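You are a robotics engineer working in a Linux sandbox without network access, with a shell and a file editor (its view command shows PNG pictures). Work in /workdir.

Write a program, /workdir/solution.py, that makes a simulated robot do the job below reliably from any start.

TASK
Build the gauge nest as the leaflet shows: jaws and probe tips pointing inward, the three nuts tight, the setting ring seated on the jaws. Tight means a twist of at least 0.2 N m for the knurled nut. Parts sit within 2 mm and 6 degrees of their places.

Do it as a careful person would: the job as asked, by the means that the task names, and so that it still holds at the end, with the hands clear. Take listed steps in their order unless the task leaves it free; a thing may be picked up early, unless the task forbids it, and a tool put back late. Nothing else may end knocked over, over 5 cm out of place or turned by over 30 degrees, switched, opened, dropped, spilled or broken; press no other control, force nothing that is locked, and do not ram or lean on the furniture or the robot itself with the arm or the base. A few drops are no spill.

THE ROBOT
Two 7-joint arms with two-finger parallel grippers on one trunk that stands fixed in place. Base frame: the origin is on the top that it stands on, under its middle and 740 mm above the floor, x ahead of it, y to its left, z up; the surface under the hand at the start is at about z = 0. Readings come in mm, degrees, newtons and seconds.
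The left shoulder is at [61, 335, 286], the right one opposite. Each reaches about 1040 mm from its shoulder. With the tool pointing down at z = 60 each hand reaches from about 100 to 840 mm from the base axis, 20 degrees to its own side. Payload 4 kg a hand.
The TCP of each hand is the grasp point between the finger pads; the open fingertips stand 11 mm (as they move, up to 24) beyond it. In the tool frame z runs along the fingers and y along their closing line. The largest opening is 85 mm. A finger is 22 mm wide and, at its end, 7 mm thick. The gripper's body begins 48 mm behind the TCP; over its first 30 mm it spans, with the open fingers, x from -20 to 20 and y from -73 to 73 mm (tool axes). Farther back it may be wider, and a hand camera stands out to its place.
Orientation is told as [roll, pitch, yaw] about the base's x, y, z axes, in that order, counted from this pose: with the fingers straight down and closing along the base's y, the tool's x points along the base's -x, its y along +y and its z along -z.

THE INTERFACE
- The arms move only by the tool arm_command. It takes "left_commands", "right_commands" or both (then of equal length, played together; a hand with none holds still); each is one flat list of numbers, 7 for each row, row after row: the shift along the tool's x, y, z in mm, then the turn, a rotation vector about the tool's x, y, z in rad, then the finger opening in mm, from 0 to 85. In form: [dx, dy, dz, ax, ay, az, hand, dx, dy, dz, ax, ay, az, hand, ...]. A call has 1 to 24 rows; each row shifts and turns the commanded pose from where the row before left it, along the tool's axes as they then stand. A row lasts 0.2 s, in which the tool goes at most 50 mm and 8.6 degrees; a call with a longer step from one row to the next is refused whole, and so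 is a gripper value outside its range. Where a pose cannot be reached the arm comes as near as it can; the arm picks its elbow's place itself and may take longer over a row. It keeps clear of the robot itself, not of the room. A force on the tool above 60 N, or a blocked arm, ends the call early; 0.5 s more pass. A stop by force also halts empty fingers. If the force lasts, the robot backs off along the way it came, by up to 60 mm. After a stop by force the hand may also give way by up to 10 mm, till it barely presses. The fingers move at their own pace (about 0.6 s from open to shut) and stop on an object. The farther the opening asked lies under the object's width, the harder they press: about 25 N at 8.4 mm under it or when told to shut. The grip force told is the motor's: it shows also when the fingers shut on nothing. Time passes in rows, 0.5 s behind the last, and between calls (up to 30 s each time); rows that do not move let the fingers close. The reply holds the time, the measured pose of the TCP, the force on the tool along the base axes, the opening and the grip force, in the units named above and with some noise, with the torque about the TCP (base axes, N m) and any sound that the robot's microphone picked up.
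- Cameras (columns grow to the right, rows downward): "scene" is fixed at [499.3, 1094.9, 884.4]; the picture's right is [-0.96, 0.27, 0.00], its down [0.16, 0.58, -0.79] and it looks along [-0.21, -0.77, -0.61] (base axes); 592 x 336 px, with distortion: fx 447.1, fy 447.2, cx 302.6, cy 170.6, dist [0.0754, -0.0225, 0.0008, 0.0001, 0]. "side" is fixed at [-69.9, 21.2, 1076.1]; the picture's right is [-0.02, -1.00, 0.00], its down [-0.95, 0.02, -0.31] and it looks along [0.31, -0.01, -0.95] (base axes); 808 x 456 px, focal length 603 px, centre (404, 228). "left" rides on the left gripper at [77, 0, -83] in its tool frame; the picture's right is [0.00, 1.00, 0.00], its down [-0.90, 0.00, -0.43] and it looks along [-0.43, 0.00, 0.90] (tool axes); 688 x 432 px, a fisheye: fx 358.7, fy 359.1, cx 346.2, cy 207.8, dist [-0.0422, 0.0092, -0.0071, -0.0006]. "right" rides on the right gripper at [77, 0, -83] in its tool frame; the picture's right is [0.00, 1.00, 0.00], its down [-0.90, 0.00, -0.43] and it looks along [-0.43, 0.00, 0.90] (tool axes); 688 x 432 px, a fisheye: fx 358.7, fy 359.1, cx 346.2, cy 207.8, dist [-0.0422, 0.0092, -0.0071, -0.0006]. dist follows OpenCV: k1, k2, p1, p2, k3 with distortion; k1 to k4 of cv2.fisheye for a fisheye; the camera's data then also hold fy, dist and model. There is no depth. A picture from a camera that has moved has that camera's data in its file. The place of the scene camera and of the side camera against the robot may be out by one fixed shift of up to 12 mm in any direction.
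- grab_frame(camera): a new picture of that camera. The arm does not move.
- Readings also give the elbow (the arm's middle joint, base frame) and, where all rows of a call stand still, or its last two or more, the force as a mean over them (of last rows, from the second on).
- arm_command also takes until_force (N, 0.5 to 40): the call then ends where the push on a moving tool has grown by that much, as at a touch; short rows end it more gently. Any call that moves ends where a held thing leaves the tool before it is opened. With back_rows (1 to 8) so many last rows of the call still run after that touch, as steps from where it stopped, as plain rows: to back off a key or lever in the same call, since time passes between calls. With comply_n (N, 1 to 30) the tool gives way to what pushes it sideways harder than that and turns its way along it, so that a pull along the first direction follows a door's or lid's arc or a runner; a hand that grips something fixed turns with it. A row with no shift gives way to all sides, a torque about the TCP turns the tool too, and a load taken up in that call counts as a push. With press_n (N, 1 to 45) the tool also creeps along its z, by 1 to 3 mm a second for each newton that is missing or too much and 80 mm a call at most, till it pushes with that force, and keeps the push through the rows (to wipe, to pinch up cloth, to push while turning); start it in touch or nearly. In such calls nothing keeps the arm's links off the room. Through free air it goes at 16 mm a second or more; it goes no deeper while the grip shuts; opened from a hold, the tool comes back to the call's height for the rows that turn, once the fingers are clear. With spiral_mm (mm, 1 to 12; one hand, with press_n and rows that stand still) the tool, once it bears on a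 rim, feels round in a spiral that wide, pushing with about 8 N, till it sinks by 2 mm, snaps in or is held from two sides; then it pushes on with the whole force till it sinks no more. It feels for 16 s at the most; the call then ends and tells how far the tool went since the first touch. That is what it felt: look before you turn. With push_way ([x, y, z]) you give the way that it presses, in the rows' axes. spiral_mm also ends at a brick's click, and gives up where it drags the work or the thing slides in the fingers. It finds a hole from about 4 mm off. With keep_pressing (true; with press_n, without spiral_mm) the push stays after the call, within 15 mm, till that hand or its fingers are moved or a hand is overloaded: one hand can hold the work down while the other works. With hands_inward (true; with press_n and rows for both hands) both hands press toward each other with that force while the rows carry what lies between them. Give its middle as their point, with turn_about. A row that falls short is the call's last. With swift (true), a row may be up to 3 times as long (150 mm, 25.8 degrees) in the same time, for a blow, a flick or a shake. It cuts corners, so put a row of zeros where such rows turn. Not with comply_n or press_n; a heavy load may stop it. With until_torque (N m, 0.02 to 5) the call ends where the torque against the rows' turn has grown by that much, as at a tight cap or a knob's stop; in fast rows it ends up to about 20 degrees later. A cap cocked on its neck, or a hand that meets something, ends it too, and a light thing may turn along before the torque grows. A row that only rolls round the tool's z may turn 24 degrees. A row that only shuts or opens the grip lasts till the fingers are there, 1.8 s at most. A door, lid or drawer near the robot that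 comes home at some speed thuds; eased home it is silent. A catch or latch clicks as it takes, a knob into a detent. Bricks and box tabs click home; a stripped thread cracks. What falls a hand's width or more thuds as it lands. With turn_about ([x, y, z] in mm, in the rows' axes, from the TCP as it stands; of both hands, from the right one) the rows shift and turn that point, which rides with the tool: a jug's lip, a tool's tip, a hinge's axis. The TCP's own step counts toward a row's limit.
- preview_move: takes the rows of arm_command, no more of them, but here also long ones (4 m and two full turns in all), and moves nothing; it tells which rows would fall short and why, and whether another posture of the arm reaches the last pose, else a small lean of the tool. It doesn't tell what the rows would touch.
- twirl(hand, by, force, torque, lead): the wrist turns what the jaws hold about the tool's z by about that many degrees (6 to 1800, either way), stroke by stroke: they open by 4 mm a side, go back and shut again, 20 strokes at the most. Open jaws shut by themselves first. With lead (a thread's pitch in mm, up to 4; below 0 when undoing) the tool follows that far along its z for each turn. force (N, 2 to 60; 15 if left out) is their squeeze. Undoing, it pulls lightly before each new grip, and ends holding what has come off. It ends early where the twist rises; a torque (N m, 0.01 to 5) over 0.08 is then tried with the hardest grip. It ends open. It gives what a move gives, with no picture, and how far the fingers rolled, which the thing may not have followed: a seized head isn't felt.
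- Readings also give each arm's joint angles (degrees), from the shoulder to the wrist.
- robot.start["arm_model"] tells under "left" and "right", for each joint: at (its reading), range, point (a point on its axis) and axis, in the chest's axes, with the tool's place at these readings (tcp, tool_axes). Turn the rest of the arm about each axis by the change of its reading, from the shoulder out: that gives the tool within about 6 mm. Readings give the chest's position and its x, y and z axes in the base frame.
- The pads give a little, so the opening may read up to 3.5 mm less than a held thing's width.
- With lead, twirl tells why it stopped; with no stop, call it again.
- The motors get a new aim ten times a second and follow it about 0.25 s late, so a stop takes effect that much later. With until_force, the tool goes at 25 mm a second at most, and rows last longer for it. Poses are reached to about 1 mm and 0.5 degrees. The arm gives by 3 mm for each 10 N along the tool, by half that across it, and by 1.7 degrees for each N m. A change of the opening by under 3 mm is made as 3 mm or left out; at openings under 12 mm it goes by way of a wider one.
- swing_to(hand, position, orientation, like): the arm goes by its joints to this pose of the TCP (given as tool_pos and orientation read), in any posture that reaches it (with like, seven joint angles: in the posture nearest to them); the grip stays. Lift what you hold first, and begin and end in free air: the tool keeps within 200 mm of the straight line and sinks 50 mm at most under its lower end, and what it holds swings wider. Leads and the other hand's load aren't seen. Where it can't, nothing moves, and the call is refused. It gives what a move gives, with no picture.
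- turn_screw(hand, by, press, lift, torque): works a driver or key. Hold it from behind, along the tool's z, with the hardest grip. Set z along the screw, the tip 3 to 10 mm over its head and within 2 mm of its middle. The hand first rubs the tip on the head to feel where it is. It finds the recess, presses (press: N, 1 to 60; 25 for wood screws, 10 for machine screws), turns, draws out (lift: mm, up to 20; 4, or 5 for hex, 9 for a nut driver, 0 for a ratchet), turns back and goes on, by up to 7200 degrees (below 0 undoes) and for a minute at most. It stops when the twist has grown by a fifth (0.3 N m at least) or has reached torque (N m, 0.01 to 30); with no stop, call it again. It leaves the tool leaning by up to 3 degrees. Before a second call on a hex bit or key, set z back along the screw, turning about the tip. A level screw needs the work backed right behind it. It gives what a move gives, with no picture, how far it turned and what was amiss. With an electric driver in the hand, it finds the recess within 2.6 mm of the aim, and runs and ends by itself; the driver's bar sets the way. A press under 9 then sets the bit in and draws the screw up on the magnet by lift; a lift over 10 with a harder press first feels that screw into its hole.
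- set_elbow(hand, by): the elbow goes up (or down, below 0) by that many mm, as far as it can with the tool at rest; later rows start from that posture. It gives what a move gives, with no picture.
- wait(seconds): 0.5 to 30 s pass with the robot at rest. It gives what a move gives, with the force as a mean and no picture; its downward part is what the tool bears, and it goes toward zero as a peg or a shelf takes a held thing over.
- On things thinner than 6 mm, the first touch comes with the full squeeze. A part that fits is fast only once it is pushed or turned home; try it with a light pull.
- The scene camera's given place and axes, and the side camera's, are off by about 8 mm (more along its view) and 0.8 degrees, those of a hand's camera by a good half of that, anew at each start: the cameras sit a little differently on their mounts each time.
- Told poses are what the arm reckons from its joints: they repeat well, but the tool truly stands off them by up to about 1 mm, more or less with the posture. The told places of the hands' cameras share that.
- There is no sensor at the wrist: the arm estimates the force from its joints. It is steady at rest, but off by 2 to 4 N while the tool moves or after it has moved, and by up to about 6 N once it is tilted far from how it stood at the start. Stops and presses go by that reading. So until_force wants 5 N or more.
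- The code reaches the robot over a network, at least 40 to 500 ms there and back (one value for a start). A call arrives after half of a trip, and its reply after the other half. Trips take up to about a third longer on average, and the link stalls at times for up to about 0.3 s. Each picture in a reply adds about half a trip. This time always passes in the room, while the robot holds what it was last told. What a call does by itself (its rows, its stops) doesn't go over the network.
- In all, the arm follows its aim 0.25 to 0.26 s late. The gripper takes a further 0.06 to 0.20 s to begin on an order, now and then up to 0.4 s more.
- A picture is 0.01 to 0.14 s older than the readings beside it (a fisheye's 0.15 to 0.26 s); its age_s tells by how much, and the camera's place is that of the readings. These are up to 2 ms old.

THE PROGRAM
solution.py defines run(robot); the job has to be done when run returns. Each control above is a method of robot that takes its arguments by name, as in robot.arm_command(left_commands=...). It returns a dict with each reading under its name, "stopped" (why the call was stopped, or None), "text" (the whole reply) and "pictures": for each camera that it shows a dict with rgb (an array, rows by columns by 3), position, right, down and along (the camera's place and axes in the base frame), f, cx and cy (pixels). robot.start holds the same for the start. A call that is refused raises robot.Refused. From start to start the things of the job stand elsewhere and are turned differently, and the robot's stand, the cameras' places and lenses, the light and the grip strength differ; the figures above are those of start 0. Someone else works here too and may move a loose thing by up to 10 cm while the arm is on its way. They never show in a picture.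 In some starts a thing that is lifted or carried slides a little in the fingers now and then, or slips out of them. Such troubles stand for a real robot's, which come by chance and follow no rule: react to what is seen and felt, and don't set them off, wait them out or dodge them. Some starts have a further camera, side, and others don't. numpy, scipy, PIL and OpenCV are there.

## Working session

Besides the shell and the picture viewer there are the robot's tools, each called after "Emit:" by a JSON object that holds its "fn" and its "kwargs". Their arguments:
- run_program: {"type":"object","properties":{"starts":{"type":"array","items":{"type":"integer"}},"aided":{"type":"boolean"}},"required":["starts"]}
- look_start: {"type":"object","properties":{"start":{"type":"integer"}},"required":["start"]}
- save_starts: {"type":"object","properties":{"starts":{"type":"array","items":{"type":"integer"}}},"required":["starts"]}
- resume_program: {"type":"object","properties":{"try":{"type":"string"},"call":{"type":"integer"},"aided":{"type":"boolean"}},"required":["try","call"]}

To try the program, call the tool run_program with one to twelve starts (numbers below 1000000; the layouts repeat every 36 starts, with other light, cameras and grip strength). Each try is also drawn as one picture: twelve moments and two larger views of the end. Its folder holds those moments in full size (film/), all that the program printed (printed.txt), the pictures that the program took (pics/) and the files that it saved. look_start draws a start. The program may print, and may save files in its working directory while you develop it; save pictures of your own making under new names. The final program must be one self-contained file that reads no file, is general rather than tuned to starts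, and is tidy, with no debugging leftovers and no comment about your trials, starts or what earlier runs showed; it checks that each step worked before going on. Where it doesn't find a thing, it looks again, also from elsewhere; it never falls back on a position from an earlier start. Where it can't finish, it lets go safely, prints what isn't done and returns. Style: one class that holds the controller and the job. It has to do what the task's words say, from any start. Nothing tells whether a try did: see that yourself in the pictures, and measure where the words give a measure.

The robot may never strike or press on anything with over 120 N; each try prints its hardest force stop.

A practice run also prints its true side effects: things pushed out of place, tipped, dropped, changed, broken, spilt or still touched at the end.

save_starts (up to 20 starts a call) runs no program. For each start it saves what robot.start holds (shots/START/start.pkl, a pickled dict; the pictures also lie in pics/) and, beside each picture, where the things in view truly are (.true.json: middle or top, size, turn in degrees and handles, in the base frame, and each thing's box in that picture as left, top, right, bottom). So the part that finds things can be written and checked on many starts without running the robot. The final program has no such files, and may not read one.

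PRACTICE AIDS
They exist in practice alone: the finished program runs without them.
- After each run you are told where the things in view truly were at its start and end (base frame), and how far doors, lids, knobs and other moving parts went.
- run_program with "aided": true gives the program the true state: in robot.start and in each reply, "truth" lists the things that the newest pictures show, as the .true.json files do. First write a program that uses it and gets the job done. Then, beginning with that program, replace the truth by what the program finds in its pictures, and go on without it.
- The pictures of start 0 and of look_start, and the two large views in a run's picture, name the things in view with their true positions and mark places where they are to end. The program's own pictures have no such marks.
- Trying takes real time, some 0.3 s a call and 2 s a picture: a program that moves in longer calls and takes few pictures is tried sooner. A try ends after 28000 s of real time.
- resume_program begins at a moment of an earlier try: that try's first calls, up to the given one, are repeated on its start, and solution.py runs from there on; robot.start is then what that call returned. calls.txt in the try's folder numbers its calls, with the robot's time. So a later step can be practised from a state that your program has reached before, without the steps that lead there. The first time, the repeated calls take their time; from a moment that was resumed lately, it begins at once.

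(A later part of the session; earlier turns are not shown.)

```bash
cd /workdir && cat src/i_job.py
```

```text
    # ---- planning grasps

    def pick_plan(self, hand, part, grasp):
        goal = grasp.pose @ grasp.hold
        found = self.posture(hand, hover_over(goal), goal)
        if found is None:
            return None
        failed = sum(distance(goal, miss) < 8 and angle_between(goal, miss) < 25 for miss in part.misses)
        return Record(hand=hand, part=part, grasp=grasp, joints=found.joints, cost=found.cost + grasp.cost + 150 * failed)

    def seat_plan(self, hand, kind, hold, seats):
        """The handiest way for a hand to bring a part in this hold to one of the seats, or None."""
        plans = []
        for seat, yaw in itertools.product(seats, FITS[kind].turns):
            place = seats_of(kind)[seat] @ turn(Z, yaw)
            goal = self.plate @ place @ hold
            strokes = [goal @ turn(Z, 0.65 * way * STROKE) for way in (-1, 1) if kind == 'nut']
            if found := self.posture(hand, shift(z=HOVER) @ goal, goal, *strokes):
                plans.append(Record(hand=hand, seat=seat, place=place, joints=found.joints, cost=found.cost))
        return cheapest(plans)

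    def fitting_plan(self, parts):
        """The handiest way to pick up one of the parts and fit it in the same grasp, or None."""
        choices = [(part, fitting_grasps(part.kind, part.pose, self.relief_without(part))) for part in parts]
        plans, seatings = [], {}
        for hand in (self.hand, HANDS[self.hand == 'left']):
            for part, grasp in ((part, grasp) for part, grasps in choices for grasp in grasps):
                if (hand, grasp.rank) not in seatings:
                    seatings[hand, grasp.rank] = self.seat_plan(hand, part.kind, grasp.hold, self.free_seats(part.kind))
                if seatings[hand, grasp.rank] and (plan := self.pick_plan(hand, part, grasp)):
                    plan.seating = seatings[hand, grasp.rank]
                    plan.cost += plan.seating.cost + 60 * (hand != self.hand)
                    plans.append(plan)
            if plans and cheapest(plans).cost < 120:
                break
        return cheapest(plans)

    def moving_plan(self, parts):
        """The handiest way to pick up one of the parts and set it down where it is better placed, or None."""
        plans = []
        for part in parts:
            grasps = moving_grasps(part.kind, part.pose, self.relief_without(part))
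            for hand in HANDS:
                found = filter(None, (self.pick_plan(hand, part, grasp) for grasp in grasps))
                plans += itertools.islice(found, 8)
        plans.sort(key=lambda plan: plan.cost + 40 * (plan.hand != self.hand))
        return next((plan for plan in plans[:12] if self.staging(plan.hand, plan.part, plan.grasp)), None)

    def is_handy(self, part, was):
        """Whether a part, once moved from where it was, could be fitted, or else be turned toward upright."""
        turns, relief = turns_from_upright(part.pose), self.relief_without(was)
        grasps = moving_grasps(part.kind, part.pose, relief) if turns else fitting_grasps(part.kind, part.pose, relief)
        return any(self.pick_plan(hand, part, grasp) and
                   (turns or self.seat_plan(hand, part.kind, grasp.hold, self.free_seats(part.kind)))
                   for grasp in grasps if turns_from_upright(grasp.rest) < max(turns, 1) for hand in HANDS)

    def staging(self, hand, part, grasp, handy=True):
        """A free place on the bench for a part in this grasp, if handy one where the job can go on with it; or None."""
        relief, points = self.relief_without(part)[::10, ::10], MAP_POINTS[::10, ::10]
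        spots = points[(relief[..., 15] == 0) & (off_trunk(points + 100 * Z) > 110)]
        awkward = {h: 4 * np.maximum(np.abs(np.linalg.norm(spots[:, :2] - self.arms[h].shoulder[:2], axis=1) - 500) - 150, 0)
                   for h in HANDS}
        fitters = [h for h in HANDS if any(self.seat_plan(h, part.kind, way.hold, self.free_seats(part.kind))
                                           for way in FITS[part.kind].holds[:2])]
        costs = (np.linalg.norm(spots - part.pose[:3, 3], axis=1) + np.linalg.norm(spots - self.plate[:3, 3], axis=1)
                 + awkward[hand] + np.min([awkward[h] + 150 * (h != hand) for h in fitters or HANDS], axis=0))
        for _ in range(min(len(spots), 14)):
            spot, options = spots[costs.argmin()], []
            costs[np.linalg.norm(spots - spot, axis=1) < 70] = np.inf
            for yaw in range(0, 360, 30):
                pose = shift(*spot) @ turn(Z, yaw) @ grasp.rest
                goal = shift(z=grasp.drop) @ pose @ grasp.hold
                if found := self.posture(hand, shift(z=HOVER) @ goal, goal):
                    options.append(Record(pose=pose, goal=goal, joints=found.joints, cost=found.cost))
            for option in sorted(options, key=lambda option: option.cost)[:2]:
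                if not handy or self.is_handy(new_part(part.kind, option.pose), part):
                    return option
        return None

    # ---- handling parts

    def pick(self, plan):
        """Looks at the part from close by, grips it and lifts it."""
        part, grasp, kind = plan.part, plan.grasp, plan.part.kind
        self.use(plan.hand)
        part.misses.append(grasp.pose @ grasp.hold)
        self.grip(grasp.opening)
        self.travel(plan.joints, hover_over(grasp.pose @ grasp.hold))
        view, doubted = self.look(), part.score < SURE
        part.pose = grasp.pose
        self.refine(part, view)
        if part.score < (0.7 if doubted else DOUBTFUL):
            self.forget(part)
            self.phantoms.append(part)
            self.lost_at = self.lost_at if doubted else part.pose[:3, 3] * [1, 1, 0]
            self.take_stock(view, [kind])
            raise Setback(f'a {kind} is no longer where it was seen')
        goal = part.pose @ grasp.hold
        if (distance(part.pose, grasp.pose) > 8 or angle_between(part.pose, grasp.pose) > 10
                or finger_costs(self.relief_without(part), goal[None], grasp.width)[1][0] == np.inf):
            part.misses.pop()
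            raise Setback(f'a {kind} lies otherwise than it seemed from afar')
        self.move(hover_over(goal, 0.6))
        if self.move(goal, step=5, until_force=8) or distance(goal, self.tool(self.hand)) > 3:
            raise Setback(f'the fingers did not get down around a {kind}')
        self.grip(grasp.width - SQUEEZE)
        if abs(self.width(self.hand) - grasp.width) > 3.5:
            self.grip(grasp.opening)
            raise Setback(f'the fingers did not close on a {kind}')
        self.bare |= shade_of(part)
        self.forget(part)
        self.held = Record(**vars(grasp), kind=kind, part=part)
        self.update_relief()
        self.lift(HOVER)

    def release(self, pose, seat=None):
        held, self.held = self.held, None
        part = new_part(held.kind, pose)
        part.seat = seat
        self.parts.append(part)
        self.grip(held.width + 14)
        self.lift(HOVER)
        self.update_relief()
        return part

    def put_aside(self):
        """Sets the held part down on the bench."""
        place = self.staging(self.hand, self.held.part, self.held) or self.staging(self.hand, self.held.part, self.held, False)
        if place is None:
            raise Setback(f'no free place for a {self.held.kind}')
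        self.travel(place.joints, shift(z=HOVER) @ place.goal)
        self.move(shift(z=20) @ place.goal)
        self.move(place.goal, step=4, until_force=8)
        self.release(place.pose)

    def measure_hold(self, view):
        """Finds how the part sits in the fingers now; one that has slid far has to be taken anew.

        One picture tells little of its distance, so for a small slide the likeliest place on its line of sight is taken.
        """
        held, shape, fair = self.held, SHAPES[self.held.kind], KINDS[self.held.kind].fair
        planned = inverse(FITS[held.kind].holds[held.rank].hold)
        best, middle = Record(support=0.0), middle_of(held.kind, planned)
        for pitch, along, down in itertools.product((0, -9, 9, -20, 20), (0, -4, 4), (0, 4, 8, 12, -4)):
            def placed(x):
                slide = nudge([along + x[0], x[1], down + x[2], 0, pitch + x[3], x[4]])
                return shift(*middle) @ slide @ shift(*-middle) @ planned
            x, support = fit_edges(lambda x: [(view, shape, view.tool @ placed(x))], (2, 0.5, 1.5, 2, 1), (7, 4, 3, 2, 2))
            if support > best.support + 0.03:
                best = Record(support=support, pose=placed(x))
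            if best.support > 0.92 * fair:
                break
        if best.support < 0.6 * fair:
            raise Setback(f'a {held.kind} has slid out of its place in the fingers')
        slide = middle_of(held.kind, best.pose) - middle
        if np.linalg.norm(slide) > 4.5 or angle_between(best.pose, planned) > 6:
            held.hold = inverse(best.pose)
            raise Setback(f'a {held.kind} has slid too far in the fingers')
        sight = unit(middle + slide - self.mount[self.hand][:3, 3])
        weighted = sight / np.square([0.8, 0.8, 1.2 + 0.4 * np.linalg.norm(slide)])
        held.hold = inverse(shift(*-sight * (weighted @ slide) / (weighted @ sight)) @ best.pose)

    def lower(self, goal):
        """Lets the held part down until it bears, feeling for the way in if it stands high; whether it is home."""
        def height():
            return self.tool(self.hand)[2, 3] - goal[2, 3]
        self.move(shift(z=-5) @ goal, step=4, until_force=8)
        for _ in range(2):
            if height() > FITS[self.held.kind].high:
                self.send([STILL] * 3, press_n=10, spiral_mm=2.5)
                self.aim[self.hand] = self.tool(self.hand)
        return -3 < height() <= FITS[self.held.kind].high

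    def fit(self, seating):
        """Carries the held part to its seat, sets it in and checks it."""
        kind, place = self.held.kind, seating.place
        stand = NUT_START if kind == 'nut' else 0.0
        self.travel(seating.joints, shift(z=HOVER) @ self.plate @ place @ self.held.hold)
        for _ in range(3):
            self.move(shift(z=FITS[kind].free + 14) @ self.plate @ place @ self.held.hold)
            view = self.look()
            self.measure_hold(view)
            view.screens += moved_solids(view.tool @ inverse(self.held.hold), SHAPES[kind].solids)
            seat = self.sight_plate(view) @ place
            self.move(shift(z=FITS[kind].free + 3) @ seat @ self.held.hold)
            if self.lower(shift(z=stand) @ seat @ self.held.hold):
                break
            self.lift(FITS[kind].free + 5)
        else:
            raise Setback(f'a {kind} does not go onto its seat')
        if kind == 'nut':
            self.move(shift(z=stand - 1.5) @ seat @ turn(Z, -12) @ self.held.hold)
        part = self.release(shift(z=stand) @ seat, seating.seat)
        self.reviewed &= kind != 'ring'
        if not self.sits(part, [self.look()]):
            self.give_up_on(part, f'a {kind} is not on its seat')

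    def run_down(self, seat, hold, strokes):
        """Quick strokes on a nut, in a grip so light that it slips when the nut has come down."""
        forward = [np.radians([0, 0, 0, 0, 0, STROKE / 7])] * 7
        steps, openings = [STILL, *forward, STILL, *np.negative(forward)], [NUT_WIDTH - 6] * 8 + [self.opening[self.hand]] * 8
        self.move(seat @ turn(Z, STROKE / 2) @ hold)
        for _ in range(strokes):
            if self.send(steps, openings, turn_about=inverse(hold)[:3, 3].tolist()):
                raise Setback('the fingers were stopped while turning a nut')

    def nip_up(self, seat, hold):
        """Slow strokes on a nut in a firm grip, with the twist read at each step there and back; whether it is tight."""
        def twists(angles):
            readings = []
            for angle in angles:
                self.move(seat @ turn(Z, angle) @ hold)
                readings.append(self.reading[self.hand + '_wrist_torque'][2])
            return readings
        idle, gripped, opening = [], [], self.opening[self.hand]
        for count in range(1, 11):
            idle += twists(range(-12, 21, 8))
            self.grip(NUT_WIDTH - SQUEEZE - 2)
            if abs(self.width(self.hand) - NUT_WIDTH) > 3.5:
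                self.grip(opening)
                return False
            gripped.append(twists(range(16, -21, -4)))
            self.grip(opening)
            twist = np.mean(gripped[-4:], 0) - np.mean(idle[-20:])
            if count >= 2 and twist.mean() < 0.05:
                return False
            if count >= 4 and np.convolve(twist, np.ones(3) / 3, 'valid').max() > TIGHT:
                return True
        return False

    def tighten(self, nut):
        """Runs a nut down and draws it tight; the pads take it off their middle, to have room beside the jaw's wall."""
        hold, hands = FITS['nut'].holds[0].hold, (self.hand, HANDS[self.hand == 'left'])
        plan = next(filter(None, (self.seat_plan(hand, 'nut', hold, [nut.seat]) for hand in hands)), None)
        if plan is None:
            raise Setback('no room to turn a nut')
        self.use(plan.hand)
        self.grip(NUT_WIDTH + 8)
        self.travel(plan.joints, shift(z=HOVER) @ self.plate @ plan.place @ hold)
        seat = self.sight_plate(self.look()) @ plan.place
        hold = shift(*plan.place[:3, :3].T @ unit(plan.place[:3, 3] * [1, 1, 0]) * 6 + 1.5 * Z) @ hold
        self.move(shift(z=20) @ seat @ hold)
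        if self.move(seat @ hold, step=5, until_force=8):
            raise Setback('the fingers did not get down around a nut')
        for strokes in (40, 3, 3, 5, 8):
            self.run_down(seat, hold, strokes)
            if self.nip_up(seat, hold):
                nut.pose, nut.tight = seat, True
                break
        self.lift(HOVER)
        if not self.sits(nut, [self.look()]) and not nut.tight:
            self.give_up_on(nut, 'a nut has left its stud')
        if not nut.tight:
            raise Setback('a nut does not draw tight')

    # ---- the job

    def get_bearings(self):
        """Raises both hands, then finds the plate and the parts."""
        for self.hand in HANDS:
            self.lift(max(330 - self.aim[self.hand][2, 3], 0))
        for hand in HANDS[::-1]:
            if not self.calibrated or self.missing(SURE):
                self.use(hand)
                self.survey()
        if not self.calibrated:
            self.seen[:] = False
            raise Setback('the nest plate was not found')
        self.parked[self.hand] = next(iter(self.parking(self.hand)), self.joints(self.hand))

    def advance(self, kind):
        """Fits a part of the kind that is due, or brings a part nearer to that; what lies on the plate goes first."""
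        strays = [part for part in self.loose() if len(part.misses) < 4
                  and off_plate(self.plate, corners_of(part.kind, part.pose)).min() < -6]
        for parts in filter(None, (strays, self.loose(kind))):
            due = all(part.kind == kind for part in parts)
            plan = self.fitting_plan(parts) if due and (parts is not strays or len(strays) == 1) else None
            if plan is None or plan.cost > 300:
                plan = self.moving_plan(parts) or plan
            if plan:
                self.pick(plan)
                return self.fit(plan.seating) if hasattr(plan, 'seating') else self.put_aside()
        for part in self.loose(kind):
            if view := self.inspect(part.pose[:3, 3] * [1, 1, 0], 260, part.views):
                self.refine(part, view)
            if part.score < 0.7:
                self.give_up_on(part, f'a {kind} is no longer where it was seen')
        raise Setback(f'no way to grasp a {kind}')

    def next_step(self):
        """Does what is due next; False when the nest is complete and checked."""
        slack = [part for part in self.parts if part.kind == 'nut' and part.seat is not None and not part.tight]
        due = [kind for kind in KINDS if self.free_seats(kind)]
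        if self.aim[self.hand][2, 3] < 90:
            self.grip(self.opening[self.hand])
            self.lift(105 - self.aim[self.hand][2, 3])
        if self.held:
            self.put_aside()
        elif not self.calibrated:
            self.get_bearings()
        elif self.missing():
            self.search()
        elif slack:
            self.tighten(slack[0])
        elif not self.reviewed and any(part.seat is not None for part in self.parts):
            self.review()
        elif due:
            self.reviewed = True
            self.advance(due[0])
        else:
            return False
        return True

    def not_done(self):
        todo = [f'{len(self.free_seats(kind))} x fit a {kind}' for kind in KINDS if self.free_seats(kind)]
        slack = KINDS['nut'].count - sum(part.tight for part in self.parts)
        return todo + [f'{slack} x tighten a nut'] * bool(slack)

    def stand_clear(self):
        """Lets go of what is still held, on whatever lies under it, and takes the hand away."""
        try:
            if self.held:
                self.move(shift(z=-self.aim[self.hand][2, 3]) @ self.aim[self.hand], step=5, until_force=8)
                self.release(self.tool(self.hand) @ inverse(self.held.hold))
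            self.lift(max(150 - self.aim[self.hand][2, 3], 0))
            self.park(self.hand)
        except (Setback, self.robot.Refused) as setback:
            print('While standing clear:', setback)

    def build(self):
        """Works on until the nest is complete, or until many steps in a row have brought it no further."""
        best = idle = 0
        while idle < 20:
            try:
                if not self.next_step():
                    break
            except (Setback, self.robot.Refused) as setback:
                print('Setback:', setback)
            done = sum((part.seat is not None) + part.tight for part in self.parts)
            best, idle = max(best, done), 0 if done > best else idle + 1
        self.stand_clear()
        print('Not done: ' + '; '.join(self.not_done()) if self.not_done() else 'The gauge nest is built.')


def run(robot):
    NestBuilder(robot).build()
```

```bash
cd /workdir && cat src/h_stock.py src/f_grasp.py
```

```text
    # ---- keeping track of the parts

    def loose(self, kind=None):
        return [part for part in self.parts if part.seat is None and kind in (None, part.kind)]

    def free_seats(self, kind):
        taken = [part.seat for part in self.parts if part.kind == kind]
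        return [seat for seat in range(KINDS[kind].count) if seat not in taken]

    def missing(self, score=0.0):
        """The kinds of which not all parts are known with this score."""
        return [kind for kind in KINDS
                if sum(part.kind == kind and part.score >= score for part in self.parts) < KINDS[kind].count]

    def forget(self, part):
        self.parts = [other for other in self.parts if other is not part]

    def rivals(self, find, others):
        """Those of the others that show at the same place as a find, in its view."""
        view = find.views[-1]

        def spot(part):
            return project(view, middle_of(part.kind, part.pose))
        reach = 11 * view.focal[0] / distance(view.pose, find.pose)
        return [other for other in others if other.kind == find.kind and np.linalg.norm(spot(other) - spot(find)) < reach]

    def enter(self, find):
        """Lists a find unless a better one is listed in its place; of each kind only the best are kept."""
        rivals = self.rivals(find, self.parts)
        if find.score < DOUBTFUL or (find.score < SURE and self.rivals(find, self.phantoms)):
            return
        if any(rival.seat is not None or rival.score > find.score for rival in rivals):
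            return
        for rival in rivals:
            self.forget(rival)
        self.parts.append(find)
        if len(self.loose(find.kind)) > len(self.free_seats(find.kind)):
            self.forget(min(self.loose(find.kind), key=lambda part: part.score))

    def finds_in(self, view, kinds, fallen):
        region = cv2.morphologyEx(self.bare.astype(np.uint8), cv2.MORPH_CLOSE, square(100))
        region = (cv2.dilate(region, square(40 * fallen)) > 0) | (off_plate(self.plate, MAP_POINTS) < 0)
        return [find for kind in kinds for find in parts_in(view, kind, self.plate, region, fallen)]

    def take_stock(self, view, kinds, fallen=False):
        for find in self.finds_in(view, kinds, fallen):
            self.enter(find)
        self.update_relief()

    def refine(self, part, view):
        """Locates a part anew with one more view; it may turn out to rest otherwise, or to lean on something."""
        kind, traits, views = part.kind, KINDS[part.kind], [*part.views[-2:], view]
        pose, score = fit_part([view], kind, part.pose, self.plate, reaches=(8, 5, 3, 2, 2))
        leaning = not any(np.linalg.norm(pose[2] - (shift(z=level) @ grounded(kind, rest))[2]) < 0.1
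                          for level in (0, PLATE_TOP) for rest in traits.rests)
        if score < 1.05 or leaning or kind == 'nut':
            px = project(view, carry(pose if score >= DOUBTFUL else part.pose, traits.mark))
            resting, merit = fit_resting(view, kind, px, self.plate, traits.rests)
            if merit > max(score + (-0.1 if leaning else 0.04), DOUBTFUL) and (score < DOUBTFUL or not lie_alike(kind, pose, resting)):
                pose, score = resting, merit
        if len(views) > 1 and self.relief_without(part)[cells_of(corners_of(kind, pose))][:, 6].any():
            propped, merit = fit_propped(views, kind, pose if score >= DOUBTFUL else part.pose, self.plate)
            if merit > max(fit_part(views, kind, pose, self.plate)[1] + 0.08, DOUBTFUL) and not lie_alike(kind, pose, propped):
                pose, score = propped, merit
        if score >= DOUBTFUL:
            part.pose, part.views = pose, views
        part.score = score

    def survey(self, fallen=False):
        """Looks over the bench, from the plate outward, until all parts and their surroundings have been seen."""
        points, tried = MAP_POINTS[::10, ::10], np.zeros(MAP_SIZE, bool)[::10, ::10]
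        shoulder = self.arms[self.hand].shoulder
        within = np.linalg.norm(points[..., :2] - shoulder[:2], axis=-1) < 830
        within &= ~np.any([off_solid(points + 5 * Z, pillar) < 10 for pillar in self.pillars], axis=0)
        for _ in range(20):
            near_bench = cv2.dilate(self.bare.astype(np.uint8), square(100))[::10, ::10] > 0
            wanted = within & near_bench & (points[..., 0] > 0) & ~self.seen[::10, ::10] & ~tried
            if not self.missing(SURE):
                wanted &= np.any([np.linalg.norm(points - part.pose[:3, 3], axis=-1) < 170 for part in self.parts], 0)
            crowd = cv2.GaussianBlur(wanted.astype(np.float32), (0, 0), 5) * wanted
            if crowd.max() < 0.06:
                return
            focus = self.plate[:3, 3] - 200 * Y if self.calibrated else shoulder * [1, 0.5, 0] + 250 * X
            crowd *= (crowd >= 0.06) / (150 + np.linalg.norm(points - focus, axis=-1)) ** 2
            point = points[np.unravel_index(crowd.argmax(), crowd.shape)]
            tried |= np.linalg.norm(points - point, axis=-1) < 70
            views = list(filter(None, [self.inspect(point, 430)]))
            if not self.calibrated:
                self.views += views
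                views = self.views if self.locate_plate() else []
            for view in views:
                if view.hand in self.calibrated:
                    self.take_stock(view, self.missing(SURE) if fallen else KINDS, fallen)

    def locate_plate(self):
        self.plate = find_plate(self.views, self.seen, self.bare)
        self.update_relief()
        if self.plate is not None and not self.calibrate():
            self.plate = None
            self.update_relief()
        return self.plate is not None

    def search(self):
        """Looks for missing parts: from several sides where one was lost, then all over the bench with each hand."""
        views = []
        for reach in () if self.lost_at is None else (270, 270, 400, 400):
            views += filter(None, [self.inspect(self.lost_at, reach, views)])
            if len(views) < 2:
                continue
            self.check_free_seats(views[:2])
            kinds = self.missing(SURE)
            for view, other in itertools.permutations(views[-2:]):
                for find in self.finds_in(view, kinds, True):
                    if find.score > 0.3 and not self.rivals(find, [part for part in self.parts if part.score >= SURE]):
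                        self.refine(find, other)
                        self.enter(find)
            self.update_relief()
            if not self.missing(SURE):
                return
        for hand in (self.hand, HANDS[self.hand == 'left']):
            if self.missing():
                self.use(hand)
                self.seen[:] = False
                self.survey(fallen=True)
        if self.missing():
            raise Setback('not found: a ' + ', a '.join(self.missing()))

    def seat_score(self, part, views):
        """How well the views show a part in its very place; None if they do not show that place."""
        views, shape = [self.screened(view, part) for view in views], SHAPES[part.kind]
        if max(seen_edges(view, shape, part.pose).share for view in views) < 0.35:
            return None
        x, support = fit_edges(lambda x: [(view, shape, part.pose @ nudge(x)) for view in views],
                               (2, 2, 2, 3, 3, 3), (4, 3, 2, 2))
        return support / KINDS[part.kind].fair * (np.linalg.norm(x[:3]) < 3.5 and np.linalg.norm(x[3:]) < 6)

    def sits(self, part, views):
        score = self.seat_score(part, views)
        return score is None or score > 0.68

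    def check_free_seats(self, views):
        """Lists missing parts that turn out to have dropped right into their seats."""
        for kind in self.missing():
            for seat, stand in itertools.product(self.free_seats(kind), (NUT_START, 3, 0) if kind == 'nut' else (0,)):
                part = new_part(kind, shift(z=stand) @ self.plate @ seats_of(kind)[seat])
                if kind in self.missing() and seat in self.free_seats(kind) and (self.seat_score(part, views) or 0) > SURE:
                    part.seat = seat
                    self.parts.append(part)

    def review(self):
        """Checks the fitted parts from two sides, unless a nut holds them; one that has moved counts as lost there."""
        views, clamped = [], [part.seat for part in self.parts if part.tight]
        for _ in range(2):
            views += filter(None, [self.inspect(self.plate[:3, 3], 290, views)])
        for part in self.parts:
            fast = part.kind in ('jaw', 'nut') and part.seat in clamped
            if views and part.seat is not None and not fast and not self.sits(part, views):
                self.give_up_on(part, f'a {part.kind} has left its seat')
        self.reviewed = True

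    def give_up_on(self, part, reason):
        self.forget(part)
        self.lost_at = part.pose[:3, 3] * [1, 1, 0]
        raise Setback(reason)


# ---------------------------------------------------------------- grasps

def span(first, last, gap=3.0):
    return np.arange(first, last + 0.1, gap)


def pinch(axis, width, enough, cost, *patches):
    """A way to pinch a part: the closing axis and the points that the pads may bear on, of which enough are wanted."""
    return Record(axis=axis, width=width, enough=enough, cost=cost, points=np.vstack([box_corners(*p) for p in patches]))


PINCHES = {
    'jaw': [pinch(Y, 22, 16, 0, (span(-21, 21), [0], span(3, 12)), ([6, 9], [0], span(15, 21))),
            pinch(X, 49, 14, 8, ([0], span(-9, 9), span(3, 12)))],
    'nut': [pinch(Y, 26, 7, 0, ([0], [0], span(4, 13, 1)))],
    'cradle': [pinch(Y, 24, 12, 0, (span(-21, 21), [0], span(3, 9)), ([-20, -17, 17, 20], [0], span(12, 33))),
               pinch(X, 46, 16, 8, ([0], span(-9, 9), span(3, 21)))],
    'probe': [pinch(Y, 14, 10, 0, (span(-12, 12, 1.5), [0], [0])), pinch(X, 69, 1, 25, ([-1.2], [0], [0]))],
    'ring': [pinch(Y, 80, 6, 0, ([0], [0], span(2, 24, 2)))]}


def fitting_hold(tips, width, along=0.0, yaw=0.0, cost=0.0):
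    """A way to hold a part for fitting, with the fingertips at a level on it; hold is the tool's pose in its frame."""
    return Record(hold=shift(along, 0, tips + tip_reach(width)) @ turn(Z, yaw) @ DOWN, width=width, cost=cost)


# For each kind: the holds for fitting, its like turns about z where it lies and on its seat, how far over its seat
# it is free, how high it may seem to stand when it is home, and its radius.
FITS = {
    'jaw': Record(holds=[fitting_hold(2.5, 22, along, yaw, 2 * abs(along)) for along in (-2, 6, -10) for yaw in (0, 180)],
                  spins=[0], turns=[0], free=23, high=2.5, radius=28),
    'nut': Record(holds=[fitting_hold(2.5, 26)], spins=range(0, 360, 15), turns=[0, 180], free=9, high=1.7, radius=15),
    'cradle': Record(holds=[fitting_hold(2.5, 46, yaw=90), fitting_hold(2.5, 24, cost=40)],
                     spins=[0, 180], turns=[0, 180], free=9, high=2.5, radius=30),
    'probe': Record(holds=[fitting_hold(-5, 14, yaw=yaw) for yaw in (0, 180)],
                    spins=[0], turns=[0], free=16, high=2.5, radius=36),
    'ring': Record(holds=[fitting_hold(11.5, 80)], spins=range(0, 360, 15), turns=range(0, 360, 60), free=16, high=2.5,
                   radius=44)}
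TILTS = (0, -8, 8, -16, 16, -27, 27, -36, 36, -45, 45, -54, 54, -63, 63)
HOVER, SQUEEZE = 70.0, 12.0
NUT_WIDTH, NUT_START = 26.0, 5.8          # a nut meets the thread this far over its seat
STROKE, TIGHT = 58.0, 0.21                # degrees for each grip on a nut; the twist to reach, N m


def cheapest(plans):
    return min(plans, key=lambda plan: plan.cost, default=None)


def hover_over(tool, share=1.0):
    """Where the hand waits before a grasp: back along the fingers and higher."""
    return shift(z=0.35 * share * HOVER) @ tool @ shift(z=-0.65 * share * HOVER)


def finger_points(width, opening):
    """Points on the fingers, over their way from the opening to the part's width, in tool axes."""
    return np.array([(x, side * y, tip_reach(width) - back)
                     for back, thick, half in ((0, 7, 11), (12, 11, 11), (24, 15, 11), (38, 30, 20))
                     for x in np.linspace(-half, half, 5) for side in (-1, 1)
                     for y in np.linspace(width / 2 + 1, opening / 2 + thick, 3)])


def finger_costs(relief, tools, width):
    """For tool poses: the opening to come down with, and a cost for tight room that is infinite if there is none."""
    openings, costs, near = np.minimum(width + np.array([14.0, 7.0]), 85), [], relief[..., :6]
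    for extra, opening in zip((0, 12), openings):
        points = finger_points(width, opening) @ tools[:, :3, :3].transpose(0, 2, 1) + tools[:, None, :3, 3]
        room = np.minimum(off_relief(near, points + 5 * Z).min(1), 7)
        costs.append(np.where(off_relief(near, points).min(1) > 0.9, extra + 5 * (7 - room), np.inf))
    return openings[np.argmin(costs, 0)], np.min(costs, 0)


def fitting_grasps(kind, pose, relief):
    """The grasps in which a part that lies at this pose can be fitted."""
    grasps = []
    for spin, (rank, way) in itertools.product(FITS[kind].spins, enumerate(FITS[kind].holds)):
        alike = pose @ turn(Z, spin)
        (opening,), (cost,) = finger_costs(relief, (alike @ way.hold)[None], way.width)
        if pose[2, 2] > 0.85 and cost < np.inf:
            grasps.append(Record(pose=alike, hold=way.hold, width=way.width, opening=opening, cost=cost + way.cost,
                                 rest=grounded(kind, np.eye(4)), drop=0.0, rank=rank))
    return grasps


def hand_is_over_bench(tools):
    """Which tool poses keep the gripper's body and its camera well off the bench."""
    return (tools[:, 2, :3] @ HAND_BALLS[:, :3].T + tools[:, 2, 3:] - HAND_BALLS[:, 3]).min(1) > 13


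def turns_from_upright(pose):
    return int(pose[2, 2] < 0.7) + int(pose[2, 2] < -0.7)


def pinch_holds(kind, pose, way, closing, tilt):
    """Tool poses in the part's frame that pinch it well at this closing direction and tilt, and their costs."""
    up = pose[2, :3]
    down = unit(closing * (closing @ up) - up)
    across, ahead = np.cross(closing, down), turn(closing, tilt)[:3, :3] @ down
    axes = np.column_stack([np.cross(closing, ahead), closing, ahead])
    corners, middle = np.vstack(SHAPES[kind].corners), way.points.mean(0)
    overhang = 11 * abs(axes[:, 0] @ up) + (way.width / 2 + 14) * abs(closing @ up)
    slides, levels = np.array(list(itertools.product(span(-21, 21), (2.5, 5, 8, 11, 14.5, 18, 22, 27, 33)))).T
    depths = ((corners @ up).min() + levels + overhang - middle @ up) / (down @ up)
    tips = middle + slides[:, None] * across + depths[:, None] * down
    on_pad, body = (way.points - tips[:, None]) @ axes, (corners - tips[:, None]) @ axes
    covered = (np.abs(on_pad[..., 0]) < 9) & (on_pad[..., 2] < -2) & (on_pad[..., 2] > -34)
    count = covered.sum(1)
    good = (count >= 0.55 * way.enough) & ~((np.abs(body[..., 0]) < 22) & (body[..., 2] < -40)).any(1)
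    lever = (covered @ ((way.points - middle) @ across)) / np.maximum(count, 1)
    costs = way.cost + 0.4 * abs(tilt) + np.abs(lever) + 0.2 * np.abs(slides) + 40 * (1 - np.minimum(count / way.enough, 1))
    holds = np.tile(np.eye(4), (len(tips), 1, 1))
    holds[:, :3, :3], holds[:, :3, 3] = axes, tips - tip_reach(way.width) * ahead
    return holds[good], costs[good]


def moving_grasps(kind, pose, relief):
    """The grasps in which a part can be moved or turned toward upright, the best first.

    Each tells how the part is to rest then, and how far it has to be held over the bench for the fingers' sake.
    """
    grasps = []
    for spin, way, sign, tilt in itertools.product(FITS[kind].spins, PINCHES[kind], (1, -1), TILTS):
        alike = pose @ turn(Z, spin)
        if abs(alike[2, :3] @ way.axis) > 0.45:
            continue
        holds, costs = pinch_holds(kind, alike, way, sign * way.axis, tilt)
        if not len(holds):
            continue
        openings, room = finger_costs(relief, alike @ holds, way.width)
        room[~hand_is_over_bench(alike @ holds)] = np.inf
        for rest in KINDS[kind].rests:
            lean = np.degrees(np.arccos(np.clip(-(rest @ holds[0])[2, 2], -1, 1)))
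            if lean > 65 or abs(rest[2, :3] @ way.axis) > 0.1 or turns_from_upright(rest) > turns_from_upright(pose):
                continue
            tools = grounded(kind, rest) @ holds
            drops = np.maximum(2 - (tools[:, 2] @ [[-11, 11], [0, 0], [tip_reach(way.width)] * 2, [1, 1]]).min(1), 0)
            totals = costs + room + 3 * drops + 0.3 * lean + 300 * turns_from_upright(rest)
            totals[(drops > 7) | ~hand_is_over_bench(tools)] = np.inf
            best = totals.argmin()
            if totals[best] < np.inf:
                grasps.append(Record(pose=alike, hold=holds[best], width=way.width, opening=openings[best],
                                     cost=totals[best], rest=grounded(kind, rest), drop=drops[best]))
    return sorted(grasps, key=lambda grasp: grasp.cost)
```

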